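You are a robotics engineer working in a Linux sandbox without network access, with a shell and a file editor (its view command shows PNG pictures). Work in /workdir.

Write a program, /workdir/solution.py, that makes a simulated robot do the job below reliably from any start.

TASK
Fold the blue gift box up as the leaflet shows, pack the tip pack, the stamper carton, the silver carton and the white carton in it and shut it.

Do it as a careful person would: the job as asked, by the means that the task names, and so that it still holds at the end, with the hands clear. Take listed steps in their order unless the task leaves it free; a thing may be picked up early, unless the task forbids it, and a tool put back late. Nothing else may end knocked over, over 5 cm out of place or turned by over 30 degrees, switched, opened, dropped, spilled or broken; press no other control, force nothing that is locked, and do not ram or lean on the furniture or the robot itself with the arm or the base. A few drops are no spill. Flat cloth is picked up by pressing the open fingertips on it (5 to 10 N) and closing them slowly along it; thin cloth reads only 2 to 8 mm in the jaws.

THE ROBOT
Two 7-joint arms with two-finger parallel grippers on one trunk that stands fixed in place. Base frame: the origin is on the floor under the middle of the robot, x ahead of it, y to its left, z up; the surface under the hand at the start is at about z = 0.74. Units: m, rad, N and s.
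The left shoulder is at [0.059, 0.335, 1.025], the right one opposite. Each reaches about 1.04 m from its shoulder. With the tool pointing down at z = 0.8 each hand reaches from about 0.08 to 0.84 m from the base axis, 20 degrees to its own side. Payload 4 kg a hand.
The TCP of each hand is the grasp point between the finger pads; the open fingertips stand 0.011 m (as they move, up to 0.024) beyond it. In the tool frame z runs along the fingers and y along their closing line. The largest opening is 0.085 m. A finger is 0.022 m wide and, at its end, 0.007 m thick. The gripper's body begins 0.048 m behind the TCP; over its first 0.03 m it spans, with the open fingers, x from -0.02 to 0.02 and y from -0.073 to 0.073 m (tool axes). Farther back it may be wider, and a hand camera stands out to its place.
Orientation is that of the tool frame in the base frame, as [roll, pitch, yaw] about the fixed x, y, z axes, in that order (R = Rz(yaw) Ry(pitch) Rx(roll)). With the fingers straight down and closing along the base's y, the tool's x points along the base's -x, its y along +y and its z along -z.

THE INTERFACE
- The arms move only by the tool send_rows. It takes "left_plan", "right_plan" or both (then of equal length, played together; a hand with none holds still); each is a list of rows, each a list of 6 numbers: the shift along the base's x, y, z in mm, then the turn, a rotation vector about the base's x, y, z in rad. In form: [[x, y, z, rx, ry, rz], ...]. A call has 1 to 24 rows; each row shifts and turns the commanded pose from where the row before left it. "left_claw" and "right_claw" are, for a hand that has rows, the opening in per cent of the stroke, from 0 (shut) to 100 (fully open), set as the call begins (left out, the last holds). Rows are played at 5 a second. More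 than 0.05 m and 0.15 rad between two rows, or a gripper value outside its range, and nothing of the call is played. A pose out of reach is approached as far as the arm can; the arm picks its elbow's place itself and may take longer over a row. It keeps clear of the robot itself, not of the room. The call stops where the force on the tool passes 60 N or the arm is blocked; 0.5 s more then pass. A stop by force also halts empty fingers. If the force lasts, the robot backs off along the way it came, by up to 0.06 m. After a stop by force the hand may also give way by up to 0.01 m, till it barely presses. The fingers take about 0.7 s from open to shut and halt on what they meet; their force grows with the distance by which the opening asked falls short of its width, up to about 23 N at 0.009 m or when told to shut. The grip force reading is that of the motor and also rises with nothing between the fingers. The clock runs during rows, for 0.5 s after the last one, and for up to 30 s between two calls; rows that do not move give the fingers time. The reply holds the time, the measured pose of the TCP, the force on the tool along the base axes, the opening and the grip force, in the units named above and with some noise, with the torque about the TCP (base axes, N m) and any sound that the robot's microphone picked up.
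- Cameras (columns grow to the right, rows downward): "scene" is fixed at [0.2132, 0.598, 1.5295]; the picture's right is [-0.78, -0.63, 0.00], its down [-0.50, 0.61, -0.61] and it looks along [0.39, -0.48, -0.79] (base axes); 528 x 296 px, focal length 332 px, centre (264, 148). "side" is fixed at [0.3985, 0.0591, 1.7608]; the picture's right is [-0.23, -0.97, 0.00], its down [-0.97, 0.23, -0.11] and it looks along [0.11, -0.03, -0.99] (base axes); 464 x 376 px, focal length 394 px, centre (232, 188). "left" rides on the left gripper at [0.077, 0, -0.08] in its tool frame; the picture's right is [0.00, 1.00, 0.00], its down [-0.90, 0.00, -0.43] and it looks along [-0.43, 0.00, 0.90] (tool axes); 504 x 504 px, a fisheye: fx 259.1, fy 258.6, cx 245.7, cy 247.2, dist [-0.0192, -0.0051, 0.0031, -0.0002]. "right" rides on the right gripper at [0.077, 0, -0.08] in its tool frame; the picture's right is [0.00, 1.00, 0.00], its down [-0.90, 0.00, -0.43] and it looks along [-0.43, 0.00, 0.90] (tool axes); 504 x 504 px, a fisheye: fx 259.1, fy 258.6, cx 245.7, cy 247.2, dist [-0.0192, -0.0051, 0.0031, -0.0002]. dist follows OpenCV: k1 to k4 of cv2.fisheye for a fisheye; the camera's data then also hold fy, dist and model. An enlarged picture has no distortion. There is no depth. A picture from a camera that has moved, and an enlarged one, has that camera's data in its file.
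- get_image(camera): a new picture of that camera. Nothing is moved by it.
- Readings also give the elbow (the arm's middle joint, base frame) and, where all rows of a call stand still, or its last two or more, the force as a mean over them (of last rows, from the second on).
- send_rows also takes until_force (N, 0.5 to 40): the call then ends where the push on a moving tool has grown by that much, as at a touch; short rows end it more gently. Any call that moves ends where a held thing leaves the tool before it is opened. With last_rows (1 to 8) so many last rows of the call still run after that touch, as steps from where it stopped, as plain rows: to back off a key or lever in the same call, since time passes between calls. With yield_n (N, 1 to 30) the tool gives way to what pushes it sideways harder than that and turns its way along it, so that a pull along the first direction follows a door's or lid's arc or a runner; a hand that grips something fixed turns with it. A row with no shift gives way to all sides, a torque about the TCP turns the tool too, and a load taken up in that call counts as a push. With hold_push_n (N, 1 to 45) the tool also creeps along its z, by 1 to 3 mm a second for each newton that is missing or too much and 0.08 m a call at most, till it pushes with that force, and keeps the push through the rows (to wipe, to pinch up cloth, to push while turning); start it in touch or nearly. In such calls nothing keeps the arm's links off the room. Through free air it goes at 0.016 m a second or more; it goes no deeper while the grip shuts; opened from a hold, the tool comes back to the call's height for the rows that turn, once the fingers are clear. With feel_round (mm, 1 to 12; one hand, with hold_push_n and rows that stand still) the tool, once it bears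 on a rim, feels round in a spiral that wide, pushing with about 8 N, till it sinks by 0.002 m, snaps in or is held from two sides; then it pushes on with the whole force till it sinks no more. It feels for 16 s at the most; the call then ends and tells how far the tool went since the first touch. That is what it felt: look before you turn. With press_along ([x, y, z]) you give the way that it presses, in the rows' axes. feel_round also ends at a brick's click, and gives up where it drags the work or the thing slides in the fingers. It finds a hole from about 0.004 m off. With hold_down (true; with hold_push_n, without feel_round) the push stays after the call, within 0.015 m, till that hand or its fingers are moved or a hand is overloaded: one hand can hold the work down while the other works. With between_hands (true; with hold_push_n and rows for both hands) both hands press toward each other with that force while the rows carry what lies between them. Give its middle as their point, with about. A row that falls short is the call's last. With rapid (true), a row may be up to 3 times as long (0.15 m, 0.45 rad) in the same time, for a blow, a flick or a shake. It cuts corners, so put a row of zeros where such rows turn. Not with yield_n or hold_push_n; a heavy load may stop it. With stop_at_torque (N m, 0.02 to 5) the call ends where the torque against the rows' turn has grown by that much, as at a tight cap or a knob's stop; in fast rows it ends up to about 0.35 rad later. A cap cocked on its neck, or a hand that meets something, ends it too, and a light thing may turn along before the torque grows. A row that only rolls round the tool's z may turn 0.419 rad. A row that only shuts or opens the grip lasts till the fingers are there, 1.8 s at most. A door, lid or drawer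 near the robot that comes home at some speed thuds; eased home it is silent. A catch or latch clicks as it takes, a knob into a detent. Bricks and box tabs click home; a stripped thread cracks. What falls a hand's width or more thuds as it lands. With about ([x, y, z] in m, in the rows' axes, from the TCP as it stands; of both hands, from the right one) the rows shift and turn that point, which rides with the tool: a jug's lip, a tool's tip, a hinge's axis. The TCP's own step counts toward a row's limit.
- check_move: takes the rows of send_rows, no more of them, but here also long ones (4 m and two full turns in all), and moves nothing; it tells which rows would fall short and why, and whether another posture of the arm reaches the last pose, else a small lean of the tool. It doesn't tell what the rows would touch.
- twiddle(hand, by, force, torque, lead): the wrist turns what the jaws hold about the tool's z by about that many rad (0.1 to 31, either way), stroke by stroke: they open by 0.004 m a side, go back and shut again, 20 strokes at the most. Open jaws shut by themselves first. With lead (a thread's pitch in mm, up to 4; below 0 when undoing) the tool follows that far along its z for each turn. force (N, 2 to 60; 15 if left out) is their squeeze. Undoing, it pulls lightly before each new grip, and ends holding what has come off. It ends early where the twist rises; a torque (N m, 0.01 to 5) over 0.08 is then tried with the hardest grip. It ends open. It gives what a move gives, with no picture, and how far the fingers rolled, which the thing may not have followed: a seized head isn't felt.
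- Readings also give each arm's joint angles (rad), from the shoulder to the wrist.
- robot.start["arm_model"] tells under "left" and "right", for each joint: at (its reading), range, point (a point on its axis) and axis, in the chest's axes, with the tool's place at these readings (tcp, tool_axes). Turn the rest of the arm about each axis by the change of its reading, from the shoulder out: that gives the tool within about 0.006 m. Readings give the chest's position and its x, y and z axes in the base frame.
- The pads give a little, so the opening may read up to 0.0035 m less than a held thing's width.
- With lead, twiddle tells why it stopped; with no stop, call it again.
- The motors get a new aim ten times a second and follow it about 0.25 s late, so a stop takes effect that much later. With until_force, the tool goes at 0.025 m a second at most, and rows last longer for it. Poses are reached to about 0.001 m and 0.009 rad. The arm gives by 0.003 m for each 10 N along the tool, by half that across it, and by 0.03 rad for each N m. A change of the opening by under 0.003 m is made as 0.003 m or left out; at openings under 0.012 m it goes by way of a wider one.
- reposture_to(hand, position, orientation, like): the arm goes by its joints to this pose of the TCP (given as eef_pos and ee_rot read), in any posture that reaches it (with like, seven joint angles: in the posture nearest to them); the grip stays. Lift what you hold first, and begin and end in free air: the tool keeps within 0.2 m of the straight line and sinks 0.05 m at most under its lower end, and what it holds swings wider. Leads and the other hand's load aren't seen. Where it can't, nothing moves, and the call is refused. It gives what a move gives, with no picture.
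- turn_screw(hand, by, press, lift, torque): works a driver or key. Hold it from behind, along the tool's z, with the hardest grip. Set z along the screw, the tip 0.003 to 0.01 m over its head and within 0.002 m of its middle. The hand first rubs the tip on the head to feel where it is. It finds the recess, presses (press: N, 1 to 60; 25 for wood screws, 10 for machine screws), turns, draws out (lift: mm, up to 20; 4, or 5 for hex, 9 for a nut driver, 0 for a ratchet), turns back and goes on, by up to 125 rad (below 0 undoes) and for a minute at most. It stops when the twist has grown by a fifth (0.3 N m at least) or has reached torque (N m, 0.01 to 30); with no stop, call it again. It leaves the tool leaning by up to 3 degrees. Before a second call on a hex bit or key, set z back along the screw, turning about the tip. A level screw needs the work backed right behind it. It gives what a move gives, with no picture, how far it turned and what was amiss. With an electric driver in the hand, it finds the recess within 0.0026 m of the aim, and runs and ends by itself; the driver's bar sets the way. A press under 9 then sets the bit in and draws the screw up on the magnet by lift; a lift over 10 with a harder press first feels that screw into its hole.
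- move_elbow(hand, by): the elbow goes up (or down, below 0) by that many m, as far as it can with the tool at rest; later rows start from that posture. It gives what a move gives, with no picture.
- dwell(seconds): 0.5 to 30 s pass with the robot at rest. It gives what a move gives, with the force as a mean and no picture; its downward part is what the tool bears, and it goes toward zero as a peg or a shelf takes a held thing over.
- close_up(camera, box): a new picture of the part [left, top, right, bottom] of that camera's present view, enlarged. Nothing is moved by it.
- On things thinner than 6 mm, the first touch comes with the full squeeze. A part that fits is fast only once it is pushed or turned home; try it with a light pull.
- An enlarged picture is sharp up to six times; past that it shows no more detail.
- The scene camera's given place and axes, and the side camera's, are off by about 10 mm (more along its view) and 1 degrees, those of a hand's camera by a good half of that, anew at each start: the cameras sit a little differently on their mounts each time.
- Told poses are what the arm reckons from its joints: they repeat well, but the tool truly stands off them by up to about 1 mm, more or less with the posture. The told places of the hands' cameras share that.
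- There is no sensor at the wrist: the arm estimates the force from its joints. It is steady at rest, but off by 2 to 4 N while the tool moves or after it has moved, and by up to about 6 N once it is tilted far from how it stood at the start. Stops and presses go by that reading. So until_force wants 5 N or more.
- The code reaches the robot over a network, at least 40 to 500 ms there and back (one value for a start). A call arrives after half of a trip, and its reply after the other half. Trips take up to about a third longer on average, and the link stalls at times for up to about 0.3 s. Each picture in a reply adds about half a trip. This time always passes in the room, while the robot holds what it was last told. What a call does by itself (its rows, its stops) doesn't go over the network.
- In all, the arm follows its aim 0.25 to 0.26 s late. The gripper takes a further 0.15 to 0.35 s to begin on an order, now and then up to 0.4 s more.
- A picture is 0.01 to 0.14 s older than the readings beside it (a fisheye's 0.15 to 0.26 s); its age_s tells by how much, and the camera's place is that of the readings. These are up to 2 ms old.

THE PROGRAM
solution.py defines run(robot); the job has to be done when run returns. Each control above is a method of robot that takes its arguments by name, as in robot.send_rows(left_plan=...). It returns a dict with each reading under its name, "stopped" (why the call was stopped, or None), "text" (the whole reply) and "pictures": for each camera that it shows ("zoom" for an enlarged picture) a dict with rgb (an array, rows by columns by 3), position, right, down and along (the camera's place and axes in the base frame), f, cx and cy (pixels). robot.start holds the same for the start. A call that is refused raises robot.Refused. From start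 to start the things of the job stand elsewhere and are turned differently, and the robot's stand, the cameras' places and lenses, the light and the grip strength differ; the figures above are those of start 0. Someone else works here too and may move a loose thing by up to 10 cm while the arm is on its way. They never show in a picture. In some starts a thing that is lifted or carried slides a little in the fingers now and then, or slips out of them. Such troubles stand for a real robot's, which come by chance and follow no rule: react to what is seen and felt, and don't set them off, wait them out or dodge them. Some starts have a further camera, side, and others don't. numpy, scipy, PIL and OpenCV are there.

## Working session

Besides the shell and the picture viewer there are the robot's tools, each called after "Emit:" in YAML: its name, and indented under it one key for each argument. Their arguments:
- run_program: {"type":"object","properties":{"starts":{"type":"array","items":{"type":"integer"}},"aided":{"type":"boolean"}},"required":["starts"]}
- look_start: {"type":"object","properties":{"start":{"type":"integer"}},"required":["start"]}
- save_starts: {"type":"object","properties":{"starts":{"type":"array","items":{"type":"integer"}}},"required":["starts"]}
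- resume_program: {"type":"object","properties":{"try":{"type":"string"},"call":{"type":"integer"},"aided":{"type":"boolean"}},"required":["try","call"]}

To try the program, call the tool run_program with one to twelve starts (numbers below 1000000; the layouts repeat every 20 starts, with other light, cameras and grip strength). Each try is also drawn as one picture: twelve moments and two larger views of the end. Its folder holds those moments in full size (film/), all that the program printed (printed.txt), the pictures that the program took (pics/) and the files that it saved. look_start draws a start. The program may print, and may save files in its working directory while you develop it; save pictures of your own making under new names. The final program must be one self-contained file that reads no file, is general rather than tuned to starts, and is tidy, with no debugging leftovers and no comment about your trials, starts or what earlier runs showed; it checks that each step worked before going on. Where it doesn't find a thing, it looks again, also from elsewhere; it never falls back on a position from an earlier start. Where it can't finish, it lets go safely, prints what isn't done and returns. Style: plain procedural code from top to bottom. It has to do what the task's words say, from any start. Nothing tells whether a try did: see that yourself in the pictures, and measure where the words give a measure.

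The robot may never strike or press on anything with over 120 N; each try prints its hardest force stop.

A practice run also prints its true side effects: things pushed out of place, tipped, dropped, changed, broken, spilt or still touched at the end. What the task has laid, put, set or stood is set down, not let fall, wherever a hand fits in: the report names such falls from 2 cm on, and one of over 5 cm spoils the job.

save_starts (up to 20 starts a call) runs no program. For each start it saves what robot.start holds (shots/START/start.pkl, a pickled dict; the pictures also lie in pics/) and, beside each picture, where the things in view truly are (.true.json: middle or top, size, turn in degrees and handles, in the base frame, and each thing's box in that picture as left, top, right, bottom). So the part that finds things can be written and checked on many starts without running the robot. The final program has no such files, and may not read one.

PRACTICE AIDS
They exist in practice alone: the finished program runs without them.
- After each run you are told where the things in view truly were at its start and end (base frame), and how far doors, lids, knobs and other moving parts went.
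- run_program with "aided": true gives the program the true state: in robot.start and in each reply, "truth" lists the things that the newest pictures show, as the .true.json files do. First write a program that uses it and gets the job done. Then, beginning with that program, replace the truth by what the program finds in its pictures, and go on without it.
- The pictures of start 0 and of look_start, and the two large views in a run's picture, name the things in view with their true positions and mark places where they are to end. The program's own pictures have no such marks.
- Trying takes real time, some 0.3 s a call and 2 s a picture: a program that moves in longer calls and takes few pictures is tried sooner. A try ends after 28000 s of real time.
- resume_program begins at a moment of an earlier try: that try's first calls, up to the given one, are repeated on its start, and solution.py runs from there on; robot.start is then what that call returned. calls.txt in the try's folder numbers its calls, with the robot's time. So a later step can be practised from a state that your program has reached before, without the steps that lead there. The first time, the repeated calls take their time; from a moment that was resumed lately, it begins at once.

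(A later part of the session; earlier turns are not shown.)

View /workdir/view/m.png

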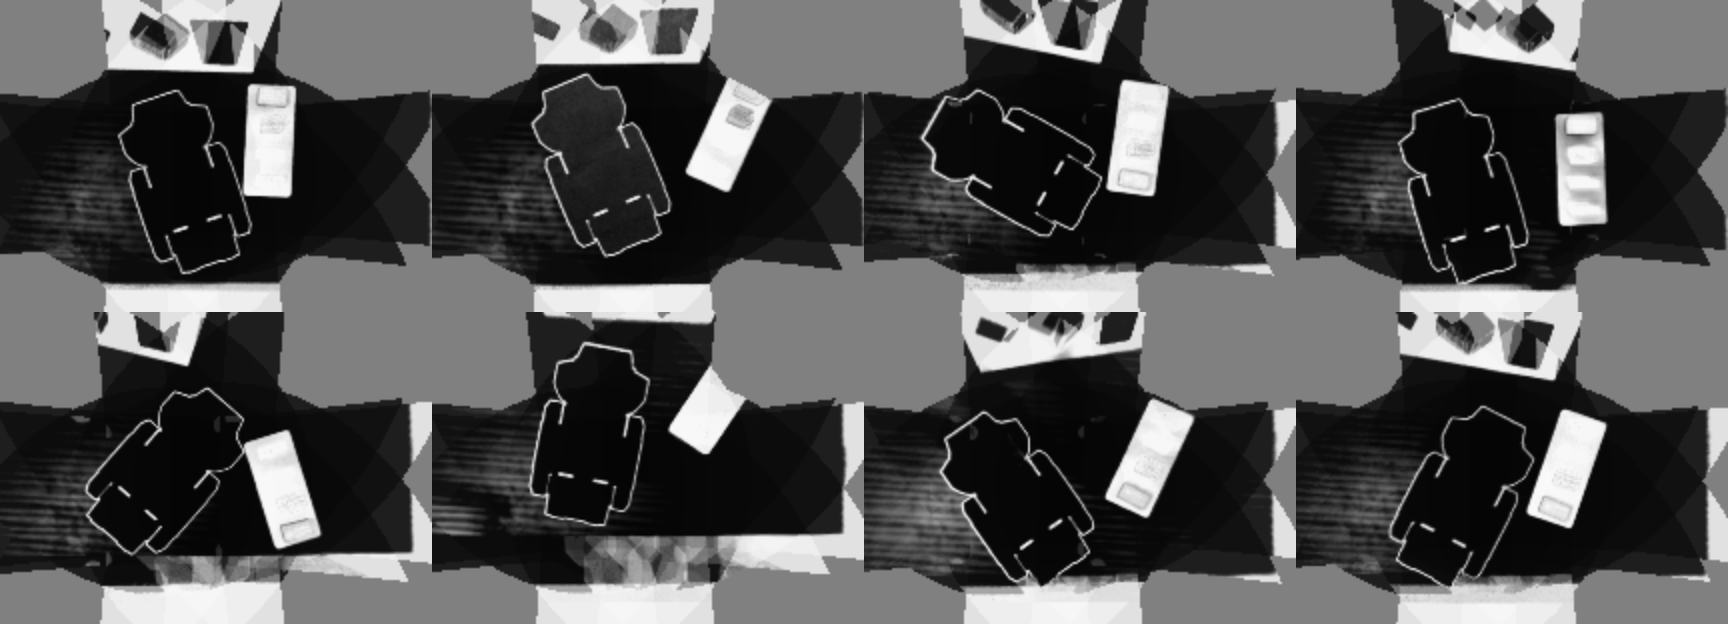

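```bash
cd /workdir; ls; cat mk.sh last.sh; wc dev/*.py
```

```text
__pycache__
dev
last.sh
mk.sh
pics
runs
shots
solution.py
start0
tools
view
#!/bin/bash
cd /workdir; cat dev/motion.py dev/dbg.py dev/steps.py dev/$1.py > solution.py; python3 -m py_compile solution.py
#!/bin/bash
cd /workdir; d=$(ls -d runs/* | tail -1); echo $d; date; tail -n ${1:-60} $d/printed.txt | cut -c1-260; ls $d/pics | grep png | tr '\n' ' '
   73   397  2935 dev/dbg.py
   22    50   838 dev/e1.py
   26   128  1008 dev/e10.py
   22   104   785 dev/e11.py
   36   230  1622 dev/e12.py
   39   239  1805 dev/e13.py
   18   119   940 dev/e14.py
   50   244  1971 dev/e15.py
   35   210  1568 dev/e16.py
   37   207  1543 dev/e17.py
   36   161  1337 dev/e18.py
   21   115   889 dev/e19.py
   30    71  1589 dev/e2.py
   13    17   618 dev/e3.py
   28   123   967 dev/e4.py
   18   125   937 dev/e5.py
   26   118   906 dev/e6.py
   22   134   915 dev/e7.py
   29   187  1296 dev/e8.py
   21    92   719 dev/e9.py
   19    55  1095 dev/kin.py
   76   281  3817 dev/lib0.py
  163   704  6133 dev/motion.py
   90   575  4075 dev/steps.py
  232  1682 12822 dev/vision.py
 1182  6368 53130 total
```

```bash
cd /workdir; cat dev/motion.py dev/dbg.py dev/steps.py
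```

```text
import re

import numpy as np
import cv2
from scipy.spatial.transform import Rotation

HANDS = ("left", "right")
DOWN = np.diag([-1.0, 1.0, -1.0])
SHOULDERS = {"left": (59.0, 335.0), "right": (59.0, -335.0)}
now = {}


class Trouble(Exception):
    pass


def rot_z(deg):
    c, s = np.cos(np.radians(deg)), np.sin(np.radians(deg))
    return np.array([[c, -s, 0.0], [s, c, 0.0], [0.0, 0.0, 1.0]])


def unit(deg):
    return np.array([np.cos(np.radians(deg)), np.sin(np.radians(deg))])


def lean_turn(lean):
    return Rotation.from_rotvec(np.radians([-lean[1], lean[0], 0.0])).as_matrix()


def axes_of(pose):
    return lean_turn(pose[4:6]) @ rot_z(pose[3] - 180.0) @ DOWN


def tip_length(gap):
    return np.sqrt(56.8 ** 2 - (gap / 2 - 5.44) ** 2) - 32.5


def to_base(frame, points):
    return np.asarray(points, float) @ rot_z(frame[3]).T + frame[:3]


def to_frame(frame, points):
    return (np.asarray(points, float) - frame[:3]) @ rot_z(frame[3])


def pose_in(frame, tip, spin, lean=(0, 0), gap=0.0, finger=None):
    """finger: a direction (u, v); tip then means the inner edge of the fingertip on that side."""
    turn = rot_z(frame[3])[:2, :2]
    pose = np.concatenate([to_base(frame, tip), [spin + frame[3]], turn @ np.array(lean, float)])
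    axes = axes_of(pose)
    across = 0.0 if finger is None else np.sign(axes[:2, 1] @ turn @ finger) * gap / 2
    pose[:3] -= axes @ [0.0, across, tip_length(gap)]
    return pose


def measured(hand):
    axes = Rotation.from_euler("xyz", now["reply"][hand + "_ee_rot"]).as_matrix()
    side = -axes[:2, 2]
    lean = side * np.degrees(np.arctan2(np.linalg.norm(side), -axes[2, 2])) / (np.linalg.norm(side) + 1e-12)
    ahead = lean_turn(lean).T @ axes[:, 0]
    roll = np.degrees(now["reply"][hand + "_joint angles"][6])
    forearm = np.subtract(now["reply"][hand + "_eef_pos"], now["reply"][hand + "_elbow"]) - 0.31 * axes[:, 2]
    before = np.degrees(np.arctan2(forearm[1], forearm[0])) + (roll if hand == "right" else -roll)
    spin = before + (np.degrees(np.arctan2(ahead[1], ahead[0])) - before + 180) % 360 - 180
    return np.concatenate([1000 * np.array(now["reply"][hand + "_eef_pos"]), [spin], lean])


def spread(poses, pace, turn_pace):
    """Row numbers at which the poses are reached."""
    steps = np.diff(poses, axis=0)
    turns = np.hypot(steps[:, 3], np.linalg.norm(steps[:, 4:], axis=1))
    need = np.maximum(np.linalg.norm(steps[:, :3], axis=1) / pace, turns / turn_pace)
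    return np.concatenate([[0.0], np.cumsum(need + 1e-6)])


def move(plans, gaps=None, pace=45.0, turn_pace=8.0, rest=0, carrying=False, **options):
    routes = {hand: np.vstack([now[hand], poses]) for hand, poses in plans.items()}
    marks = {hand: spread(route, pace, turn_pace) for hand, route in routes.items()}
    count = max(1, *(int(np.ceil(mark[-1] - 1e-3)) for mark in marks.values()))
    for hand, mark in marks.items():
        at = np.append(np.linspace(0, mark[-1], count + 1), [mark[-1]] * rest)
        routes[hand] = np.array([np.interp(at, mark, column) for column in routes[hand].T]).T
    for first in range(0, count + rest, 24):
        call = dict(options)
        for hand, route in routes.items():
            part = route[first:first + 25]
            call[hand + "_plan"] = [
                (b[:3] - a[:3]).tolist() + Rotation.from_matrix(axes_of(b) @ axes_of(a).T).as_rotvec().tolist()
                for a, b in zip(part, part[1:])]
            if gaps and hand in gaps:
                call[hand + "_claw"] = float(np.clip(gaps[hand] / 0.85, 0, 100))
        now["reply"] = now["robot"].send_rows(**call)
        stopped = now["reply"]["stopped"] or next((line for line in now["reply"]["text"].splitlines() if "out of reach" in line), None)
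        if stopped:
            row = first + int(re.search(r"row (\d+)|$", stopped).group(1) or 1)
            for hand, route in routes.items():
                now[hand] = measured(hand)
                if "until_force" in options:
                    way = route[-1, :3] - route[0, :3]
                    now[hand] = route[0] + (route[-1] - route[0]) * ((now[hand] - route[0])[:3] @ way) / (way @ way + 1e-9)
            if "left the tool" in stopped and not carrying:
                return move({hand: route[row:] for hand, route in routes.items()}, gaps, pace, turn_pace, **options)
            return stopped
        for hand, route in routes.items():
            now[hand] = route[first:first + 25][-1].copy()
    return None


def go(hand, poses, gap=None, **options):
    stopped = move({hand: poses}, None if gap is None else {hand: gap}, **options)
    if stopped and "until_force" not in options:
        raise Trouble(f"the {hand} hand was stopped: {stopped}")
    return stopped


def shifted(hand, by):
    return now[hand] + np.concatenate([by, np.zeros(3)])


def touch_down(hand, depth):
    if not go(hand, [shifted(hand, [0, 0, -depth])], pace=3.0, until_force=6):
        raise Trouble(f"the {hand} hand felt nothing under it")


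def give(hand):
    """How far the hand must be sent to press one newton straight down, given the arm's springiness."""
    out = (now[hand][:2] - SHOULDERS[hand]) / 1000
    return -(0.27 + 1.17 * out @ out) * np.append(0.38 * out / np.linalg.norm(out), 1.0)


def bear(hand, newtons):
    way = give(hand)
    newtons = min(newtons, 25.0 / np.linalg.norm(way))
    go(hand, [shifted(hand, (newtons - 10) * way)], pace=5.0, rest=1)
    go(hand, [now[hand]], rest=5, hold_push_n=newtons, hold_down=True, press_along=(way / np.linalg.norm(way)).tolist())


def let_up(hand, height):
    rest = measured(hand)
    now[hand] = rest + np.append(force(hand)[2] * give(hand), np.zeros(3))
    go(hand, [rest], pace=5.0)
    settle(hand)
    go(hand, [shifted(hand, [0, 0, height])])


def settle(hand):
    now[hand] = measured(hand)


def force(hand):
    return np.array(now["reply"][hand + "_wrist_force"])


def gap_of(hand):
    return 1000 * now["reply"][hand + "_finger_gap"]


def wait(seconds):
    now["reply"] = now["robot"].dwell(seconds=seconds)


def raise_elbow(hand):
    now["reply"] = now["robot"].move_elbow(hand=hand, by=0.3)


np.set_printoptions(precision=1, suppress=True, linewidth=200)
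AB = {'left side': 'LS', 'right side': 'RS', 'left front ear': 'lfe', 'right front ear': 'rfe', 'left back ear': 'lbe', 'right back ear': 'rbe',
      'front wall': 'FW', 'wall top': 'WT', 'inner wall': 'IW', 'back wall': 'BW', 'lid': 'LID', 'lid flap': 'FLAP', 'left lid wing': 'lw', 'right lid wing': 'rw'}


HIDE = []


def things():
    return {t['name'].replace('blue gift box ', ''): t for t in now['reply'].get('truth', [])}


def true_box():
    b = things()['blue gift box']
    return np.array([b['centre'][0] * 1000, b['centre'][1] * 1000, 740.0, b['yaw']])


class Spy:
    def __init__(self, robot):
        self.robot = robot; self.start = robot.start; self.Refused = robot.Refused
    def __getattr__(self, name):
        def call(**k):
            r = getattr(self.robot, name)(**k)
            for l in r['text'].split('\n'):
                if not l.startswith(('left_', 'right_', 'time_s', 'chest', 'left joints', 'right joints')) and name not in ('get_image', 'close_up') and l.strip() and 'by as much as was asked' not in l and 'held thing left' not in l:
                    print('   >>', l[:200])
            return r
        return call


def dbg_init(robot):
    now['robot'] = Spy(robot)
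    now['reply'] = robot.start
    for h in HANDS:
        now[h] = measured(h)


def st(tag, box, *hands):
    r = now['reply']; th = things(); s = ''
    for h in hands:
        m = measured(h); tip = to_frame(box, m[:3] + axes_of(m) @ [0, 0, tip_length(gap_of(h))])
        s += f" {h[0]}:{tip} e{(m[:3] - now[h][:3]) @ rot_z(box[3])} F{force(h) @ rot_z(box[3])} g{gap_of(h):.1f}"
    a = ' '.join(f"{AB[n]}={th[n]['now']:.0f}" for n in AB if n in th and abs(th[n]['now']) >= 1 and AB[n] not in HIDE)
    b = th.get('blue gift box')
    bs = '' if b is None else f"box{to_frame(box, np.array(b['centre']) * 1000).round()} {b['yaw'] - box[3]:.0f} t{b['tilt']}"
    print(f"{r['time_s']:.0f}s {tag}{s} | {a} {bs}")


CAM = {}


def zoom(cam, box, p, half):
    if cam not in CAM:
        CAM[cam] = now['robot'].get_image(camera=cam)['pictures'][cam]
    pic = CAM[cam]
    d = to_base(box, p) / 1000 - pic['position']; z = d @ pic['along']
    x = pic['cx'] + pic['f'] * (d @ pic['right']) / z; y = pic['cy'] + pic['f'] * (d @ pic['down']) / z; k = pic['f'] * half / 1000 / z
    h, w = pic['rgb'].shape[:2]
    r = now['robot'].close_up(camera=cam, box=[int(max(0, x - k * w / h)), int(max(0, y - k)), int(min(w, x + k * w / h)), int(min(h, y + k))])
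    now['reply'] = {**now['reply'], 'truth': r.get('truth', [])}


def look(cam):
    r = now['robot'].get_image(camera=cam)
    now['reply'] = {**now['reply'], 'truth': r.get('truth', [])}
    return r['pictures'][cam]


def jt(*hands):
    for h in hands or HANDS:
        print('   ', h, ' '.join(f'{a:.2f}' for a in now['reply'][h + '_joint angles']), np.array(now['reply'][h + '_elbow']) * 1000)


def hold_down(hand, box, at, spin, lean, gap):
    go(hand, [pose_in(box, [at[0], at[1], 90], spin, lean, gap)], gap)
    go(hand, [pose_in(box, [at[0], at[1], 16], spin, lean, gap)])
    touch_down(hand, 25)
    bear(hand, 35)


def lift_edge(hand, box, hinge, out, length, spin, lean=(0, 0), gap=85.0):
    """Catch a flat panel's edge with the inside of one finger and tip it up."""
    hinge, out = np.array(hinge, float), np.array(out, float)
    lean = np.array(lean) + 3.0 * out

    def at(reach, height):
        return pose_in(box, [*(hinge + reach * out), height], spin, lean, gap, out)
    go(hand, [at(length + 6, 90)], gap)
    go(hand, [at(length + 6, 9)])
    touch_down(hand, 18)
    floor = now[hand][2] - at(0, 0)[2] - 1.0
    go(hand, [at(length + 6, floor), at(length - 11, floor)], pace=3.0)
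    go(hand, [at((length - 11) * np.cos(a), floor + (length - 5.5) * np.sin(a)) for a in np.radians(np.arange(5, 56, 5))], pace=4.0)
    st('up', box, hand)
    return at


def raise_side(box, sign):
    hold_down("right", box, (-15 * sign, -35), -90, (0, -30), 60)
    at = lift_edge("left", box, (81.5 * sign, 10), (sign, 0), 48, 90)
    arc = [at(36 * np.cos(a) + 1.5 * np.sin(a), 1.5 + 36 * np.sin(a)) for a in np.radians(np.arange(60, 131, 5))]
    go("left", arc, pace=8.0)
    go("left", [now["left"]], rest=23, hold_push_n=12, press_along=list(rot_z(box[3]) @ [-sign * 0.45, 0, -0.9]))
    st('over', box, 'left', 'right')
    settle("left")
    go("left", arc[::-2] + [at(25, 40), at(25, 90)], pace=15.0)
    st('rest', box)


def fold_ear(hand, box, su, sv, top=150):
    def peg(angle, clear=0.0, height=None):
        along, normal = np.array([-np.sin(np.radians(angle)), np.cos(np.radians(angle))]), unit(angle)
        a, b = np.array([np.interp(angle, [0, 90, 150], [83, 84, 88]), 63.2]) + 33 * along + (14 + clear) * normal
        height = height or np.interp(angle, [40, 90], [9, 20])
        return pose_in(box, [su * a, sv * (b - 3), height], 0, (3 * su, 12 * sv))
    go(hand, [peg(0, 32, 80)], 0)
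    go(hand, [peg(0, 32)])
    go(hand, [peg(a) for a in np.linspace(0, top, 11)], pace=12.0)
    wait(4)
    st('ear', box, hand)
    go(hand, [peg(a) for a in np.arange(top, 59, -15)] + [peg(60, 0, 80)], pace=20.0)
    st('rest', box)


def beside(box, hinge, out, spin, reach, height, gap=32.0):
    """Pose of the outer finger's inner edge, so far out from a crease and so high."""
    out = np.array(out, float)
    return pose_in(box, [*(hinge + reach * out), height], spin, 8.0 * out, gap, out)


def tip_up(hand, box, hinge, out, spin, length):
    at = lambda reach, height: beside(box, hinge, out, spin, reach, height)
    go(hand, [at(length + 6, 90)], 32)
    go(hand, [at(length + 6, 9)])
    touch_down(hand, 18)
    floor = now[hand][2] - at(0, 0)[2] - 1.0
    go(hand, [at(length + 6, floor), at(length - 11, floor)], pace=3.0)
    st('edge', box, hand)
    go(hand, [at((length - 11) * np.cos(a), floor + (length - 5.5) * np.sin(a)) for a in np.radians(np.arange(5, 56, 5))], pace=4.0)
    st('up', box, hand)


def fold_over(hand, box, hinge, out, spin, r, top, seconds=4):
    at = lambda reach, height: beside(box, hinge, out, spin, reach, height)
    arc = [at(r * np.cos(a) + 1.5 * np.sin(a), 1.5 + r * np.sin(a) - 1.5 * np.cos(a)) for a in np.radians(np.linspace(60, top, 16))]
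    go(hand, arc, 32, pace=8.0)
    wait(seconds)
    st('over', box, hand)
    go(hand, arc[::-2] + [at(20, 32), at(20, 90)], pace=15.0)
    st('rest', box)


def take_panel(hand, box, hinge, out, spin, r, depth):
    at = lambda reach, height, gap=32.0: beside(box, hinge, out, spin, reach, height, gap)
    arc = lambda angles: [at(r * np.cos(a) + 1.5 * np.sin(a), 1.5 + r * np.sin(a) - 1.5 * np.cos(a)) for a in np.radians(angles)]
    for angles in ([60, 70, 80, 90], [100], [110], [100, 88]):
        go(hand, arc(angles), pace=6.0)
        st(f'behind{angles[-1]}', box, hand)
    go(hand, [at(0.14 * depth + 1.5, depth)], pace=6.0)
    go(hand, [at(0.14 * depth + 1.5, depth, 3.0)], 0, pace=4.0, rest=2)
    st('pinch', box, hand)
```

```bash
cd /workdir; cat dev/vision.py
```

```text
TABLE = 740.0
CARD = 2.8


def both_halves(half):
    return half + [(-u, v) for u, v in reversed(half)]


def dense(corners, step=5.0):
    corners = np.array(corners, float)
    return np.vstack([np.linspace(a, b, int(np.linalg.norm(b - a) / step) + 1, endpoint=False)
                      for a, b in zip(corners, np.roll(corners, -1, axis=0))])


def die_cut():
    """The flat blank, u to the box's right and v toward its lid: parent, crease, way out from it and outline."""
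    panels = {
        "base": (None, (0, 66.6), (0, -1), both_halves([(81.5, -66.6), (81.5, 66.6)])),
        "front wall": ("base", (0, -66.6), (0, -1), both_halves([(81.0, -66.6), (81.0, -114.7)])),
        "wall top": ("front wall", (0, -114.7), (0, -1), both_halves([(78.7, -114.7), (78.7, -121.3)])),
        "inner wall": ("wall top", (0, -121.3), (0, -1), both_halves(
            [(78.7, -121.3), (75.6, -166.5), (62, -166.5), (60, -169.3), (28, -169.3), (26, -166.5)])),
        "back wall": (None, (0, 66.6), (0, 1), both_halves([(81.3, 66.6), (81.3, 114.5)])),
        "lid": ("back wall", (0, 114.5), (0, 1), both_halves([(77.9, 114.5), (77.9, 237.8)])),
        "flap": ("lid", (0, 237.8), (0, 1), both_halves([(72.0, 237.8), (60.6, 277.0)]))}
    for name, sign in (("left", -1), ("right", 1)):
        for part, parent, crease, out, corners in (
                (" side", "base", (81.5, 10), (1, 0), [(81.5, -63.2), (129.5, -63.2), (129.5, 63.2), (81.5, 63.2)]),
                (" back ear", name + " side", (105, 63.2), (0, 1), [(83.5, 63.2), (127.5, 63.2), (127.5, 97.4), (117.8, 117), (83.5, 117)]),
                (" front ear", name + " side", (105, -63.2), (0, -1), [(83.5, -63.2), (127.5, -63.2), (127.5, -102.7), (117.5, -121.7), (83.5, -121.7)]),
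                (" wing", "lid", (77, 192), (1, 0), [(77, 120.3), (83.2, 121.7), (91.5, 127.5), (99.5, 136.2), (108, 150), (116, 164.2), (116, 215), (77, 229)])):
            panels[name + part] = (parent, *(np.multiply(points, (sign, 1)) for points in (crease, out, corners)))
    return {name: (parent, np.array(crease, float), np.array(out, float), dense(corners))
            for name, (parent, crease, out, corners) in panels.items()}


PANELS = die_cut()
ITEMS = {"tip pack": (70, 40, 17), "stamper carton": (52, 34, 24), "silver carton": (62, 23, 22), "white carton": (62, 23, 22)}


def box_faces(box, angles, eye):
    """The outline of each panel's face that is turned toward the eye, in the base frame."""
    placed, faces = {None: (rot_z(box[3]), box[:3] + [0, 0, CARD / 2])}, []
    for name, (parent, crease, out, outline) in PANELS.items():
        turn, origin = placed[parent]
        fold = cv2.Rodrigues(np.radians(angles.get(name, 0.0)) * np.array([out[1], -out[0], 0.0]))[0]
        turn, origin = placed[name] = turn @ fold, origin + (turn - turn @ fold)[:, :2] @ crease
        face = outline @ turn[:, :2].T + origin
        faces.append(face + CARD / 2 * np.sign(turn[:, 2] @ (eye - origin)) * turn[:, 2])
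    return faces


def eye_of(picture):
    return 1000 * np.array(picture["position"])


def project(picture, points, mount=None):
    """Pixels of points in a hand's fisheye; mount corrects how the camera sits (mm, degrees)."""
    mount = now["mounts"][picture["hand"]] if mount is None else mount
    axes = cv2.Rodrigues(np.radians(mount[3:]))[0] @ np.array([picture["right"], picture["down"], picture["along"]])
    local = (points - eye_of(picture)) @ axes.T + mount[:3]
    across = np.linalg.norm(local[..., :2], axis=-1, keepdims=True) + 1e-9
    angle = np.minimum(np.arctan2(across, local[..., 2:]), 1.5)
    bent = angle * (1 + sum(k * angle ** (2 * i + 2) for i, k in enumerate(picture["dist"])))
    return local[..., :2] / across * bent * [picture["f"], picture["fy"]] + [picture["cx"] - 0.5, picture["cy"] - 0.5]


def sample(image, pixels):
    pixels = np.atleast_2d(pixels).astype(np.float32)
    return cv2.remap(image, pixels[..., 0], pixels[..., 1], cv2.INTER_LINEAR) if pixels.ndim == 3 else sample(image, pixels[None])[0]


def photo(hand):
    return with_colours(dict(now["robot"].get_image(camera=hand)["pictures"][hand], hand=hand))


def with_colours(picture):
    """Adds how much bluer than the table's wood each pixel is, how green and how well lit."""
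    red, green, blue = cv2.GaussianBlur(picture["rgb"].astype(np.float32), (0, 0), 0.6).transpose(2, 0, 1)
    ratio = (blue - red) / (blue + red + 25)
    warm = ratio[(ratio < -0.04) & (red > 70)]
    wood = np.percentile(warm, 45) if warm.size > 500 else -0.17
    return dict(picture, tint=ratio - np.float32(wood), green=(2 * green - red - blue) / (2 * green + red + blue + 50),
                lit=np.minimum(red + green + blue, 75) / 75)


def shade_of(picture, name):
    """About +1 where the colour is the named thing's, -1 on what it lies on and 0 where that can't be told."""
    tint, green = picture["tint"], picture["green"]
    if name == "box":
        shade = np.minimum((tint - 0.19) / 0.25, (0.1 - green) / 0.05)
    elif name == "clutter":
        shade = np.maximum(np.minimum(tint - 0.06, 0.36 - tint), np.abs(green) - 0.08) / 0.04
    elif name == "tip pack":
        shade = (-0.065 - green) / 0.05
    elif name == "stamper carton":
        shade = (green - 0.08) / 0.06
    else:
        board = np.median(tint[(tint > 0.065) & (tint < 0.15)])
        shade = np.minimum.reduce([(tint - board - 0.043) / 0.04, (0.38 - tint) / 0.12, (0.07 - np.abs(green)) / 0.03])
    return np.clip(shade, -1, 1) * picture["lit"]


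def covered(outlines, shape):
    mask = np.zeros(shape, np.uint8)
    for outline in outlines:
        cv2.fillPoly(mask, [np.round(16 * outline).astype(np.int32)], 1, shift=4)
    return mask.astype(np.float32)


def outward(outline):
    along = np.roll(outline, -1, axis=0) - np.roll(outline, 1, axis=0)
    normals = along[:, ::-1] * [1, -1] / (np.linalg.norm(along, axis=1, keepdims=True) + 1e-9)
    return normals * np.sign(cv2.contourArea(outline.astype(np.float32), True))


def find_edges(shade, outlines, reach):
    """For the points on the rim of the outlines: their numbers, normals and where the picture has that edge."""
    points, normals = np.vstack(outlines), np.vstack([outward(outline) for outline in outlines])
    mask = covered(outlines, shade.shape)
    rim = np.flatnonzero(sample(mask, points + 2.5 * normals) + sample(mask, points + 4 * normals) < 0.2)
    offsets = np.arange(-reach - 4, reach + 4.1, 0.5)
    profile = sample(shade, points[rim, None] + offsets[:, None] * normals[rim, None])
    windows = np.lib.stride_tricks.sliding_window_view(profile, 17, axis=1)
    inside, outside = windows[..., 3:8].mean(-1), windows[..., 9:14].mean(-1)
    step = inside - outside
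    best = np.clip(step.argmax(1), 1, step.shape[1] - 2)
    before, peak, after = (step[np.arange(len(rim)), best + i] for i in (-1, 0, 1))
    found = (peak > 0.6) & (peak >= np.maximum(before, after)) & (windows[np.arange(len(rim)), best, 9:].min(-1) < -0.25)
    offset = offsets[best + 8] + 0.25 * (after - before) / (2 * peak - before - after + 1e-6)
    rim = rim[found]
    return rim, normals[rim], points[rim] + offset[found, None] * normals[rim]


def fit(shades, outlines_for, start, slack, reaches):
    """Move the numbers from start, by about slack, till outlines_for(numbers, i) lies on the edges of each shade."""
    change = np.zeros(len(start))
    for reach in reaches:
        edges = [find_edges(shade, outlines_for(start + slack * change, i), reach) for i, shade in enumerate(shades)]

        def misses(change):
            return np.concatenate([((np.vstack(outlines_for(start + slack * change, i))[rim] - seen) * normals).sum(1)
                                   for i, (rim, normals, seen) in enumerate(edges)])
        miss = misses(change)
        slope = np.array([(misses(change + step) - miss) / 0.01 for step in 0.01 * np.eye(len(start))]).T
        step, spread_px = np.zeros(len(start)), max(0.5, reach / 5)
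        for _ in range(8):
            weight = 0.3 / (spread_px ** 2 + (miss + slope @ step) ** 2)
            step = -np.linalg.solve(slope.T * weight @ slope + np.eye(len(start)), slope.T @ (weight * miss) + change)
        change += step
    close = np.abs(miss + slope @ step) < 1.0
    return start + slack * change, [int(part.sum()) for part in np.split(close, np.cumsum([len(edge[0]) for edge in edges])[:-1])]


def from_above(pictures, shades, height, step, area=(120, -520, 900, 560)):
    """The mean of the shades laid on a level plane; rows run along y and columns along x."""
    grid = np.stack(np.meshgrid(np.arange(area[0], area[2], step), np.arange(area[1], area[3], step), [height]), -1)[:, :, 0]
    total, weight = 0.0, 0.3
    for picture, shade in zip(pictures, shades):
        pixels = project(picture, grid)
        sees = (np.linalg.norm(pixels - [picture["cx"], picture["cy"]], axis=-1) < 240) & (pixels[..., 1] < picture["cy"] + 45)
        total, weight = total + sees * sample(shade, pixels), weight + sees
    return (total / weight).astype(np.float32), grid


def best_match(plan, grid, outlines, yaws, rim):
    """Where the outlines, turned by one of the yaws, cover most of the plan and their rim least."""
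    step = grid[0, 1, 0] - grid[0, 0, 0]
    half = int((np.abs(np.vstack(outlines)).max() * 1.25 + rim) / step) + 2
    best = (-np.inf, None)
    for yaw in yaws:
        shape = covered([outline @ rot_z(yaw)[:2, :2].T / step + half for outline in outlines], (2 * half + 1,) * 2)
        around = cv2.dilate(shape, np.ones((2 * int(rim / step) + 1,) * 2)) - shape
        score = cv2.filter2D(plan, -1, shape / shape.sum() - around / around.sum(), borderType=cv2.BORDER_CONSTANT)
        at = np.unravel_index(score.argmax(), score.shape)
        best = max(best, (score[at], [*grid[at], yaw]), key=lambda match: match[0])
    return best[0], np.array(best[1])


def find_blank(pictures):
    """The flat blank's place and how each hand's camera really sits, from pictures taken at different turns."""
    shades = [shade_of(picture, "box") for picture in pictures]
    plan, grid = from_above(pictures, shades, TABLE, 5.0)
    score, box = best_match(plan, grid, [panel[3] for panel in PANELS.values()], range(-180, 180, 4), 25)

    def unpack(numbers):
        return np.insert(numbers[:3], 2, TABLE), dict(zip(HANDS, numbers[3:].reshape(2, 6)))

    def outlines(numbers, i):
        box, mounts = unpack(numbers)
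        return [project(pictures[i], face, mounts[pictures[i]["hand"]]) for face in box_faces(box, {}, eye_of(pictures[i]))]
    numbers, counts = fit(shades, outlines, np.append(box[[0, 1, 3]], np.zeros(12)), np.array([20, 20, 5] + 2 * [5, 5, 5, 0.7, 0.7, 0.7]), (14, 10, 6, 3, 2))
    return score, counts, *unpack(numbers)


def item_faces(place, size):
    corners = np.array([(-1, -1, 1), (1, -1, 1), (1, 1, 1), (-1, 1, 1)]) / 2
    faces = [np.roll(corners * (1, 1, side), axis, axis=1) for axis in range(3) for side in (1, -1)]
    return [to_base(place, dense(face * size + (0, 0, size[2] / 2), 4.0)) for face in faces]


def rough_items(pictures, name, area, count=1):
    """Places where something of the item's colour and size lies, the likeliest first."""
    plan, grid = from_above(pictures, [shade_of(picture, name) for picture in pictures], TABLE + 22, 2.0, area)
    outline = np.array([(-1, -1), (1, -1), (1, 1), (-1, 1)]) * ITEMS[name][:2] / 2
    places = []
    for _ in range(count):
        score, place = best_match(plan, grid, [outline], range(-90, 90, 6), 10)
        print('      rough', name, round(float(score), 2), place)  # dbg
        if score > 0.7:
            places.append(place - [0, 0, 17, 0])
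            plan[(np.abs(to_frame(place, grid)[..., :2]) < outline[2] + 4).all(-1)] = -1
    return places


def fit_item(pictures, name, place):
    """The item's place (the middle of its underside) and its size as it lies, or None if it isn't there."""
    shades, best = [shade_of(picture, name) for picture in pictures], (0.45, None)
    for size in {ITEMS[name], tuple(np.take(ITEMS[name], [0, 2, 1])), tuple(np.take(ITEMS[name], [1, 2, 0]))}:
        def outlines(numbers, i):
            return [project(pictures[i], face) for face in item_faces(numbers, size)]
        found, _ = fit(shades, outlines, place, np.array([10.0, 10.0, 5.0, 10.0]), (12, 6, 3, 2))
        shares = []
        for i, shade in enumerate(shades):
            shape = covered(outlines(found, i), shade.shape)
            near = cv2.dilate(shape, np.ones((9, 9))) * (shade > 0)
            shares.append((shape * near).sum() / (np.maximum(shape, near).sum() + 1))
        print('      size', size, found, np.round(shares, 2).tolist())  # dbg
        best = max(best, (min(shares) + 0.03 * (size == ITEMS[name]), (found, size)), key=lambda match: match[0])
    return best[1]
```

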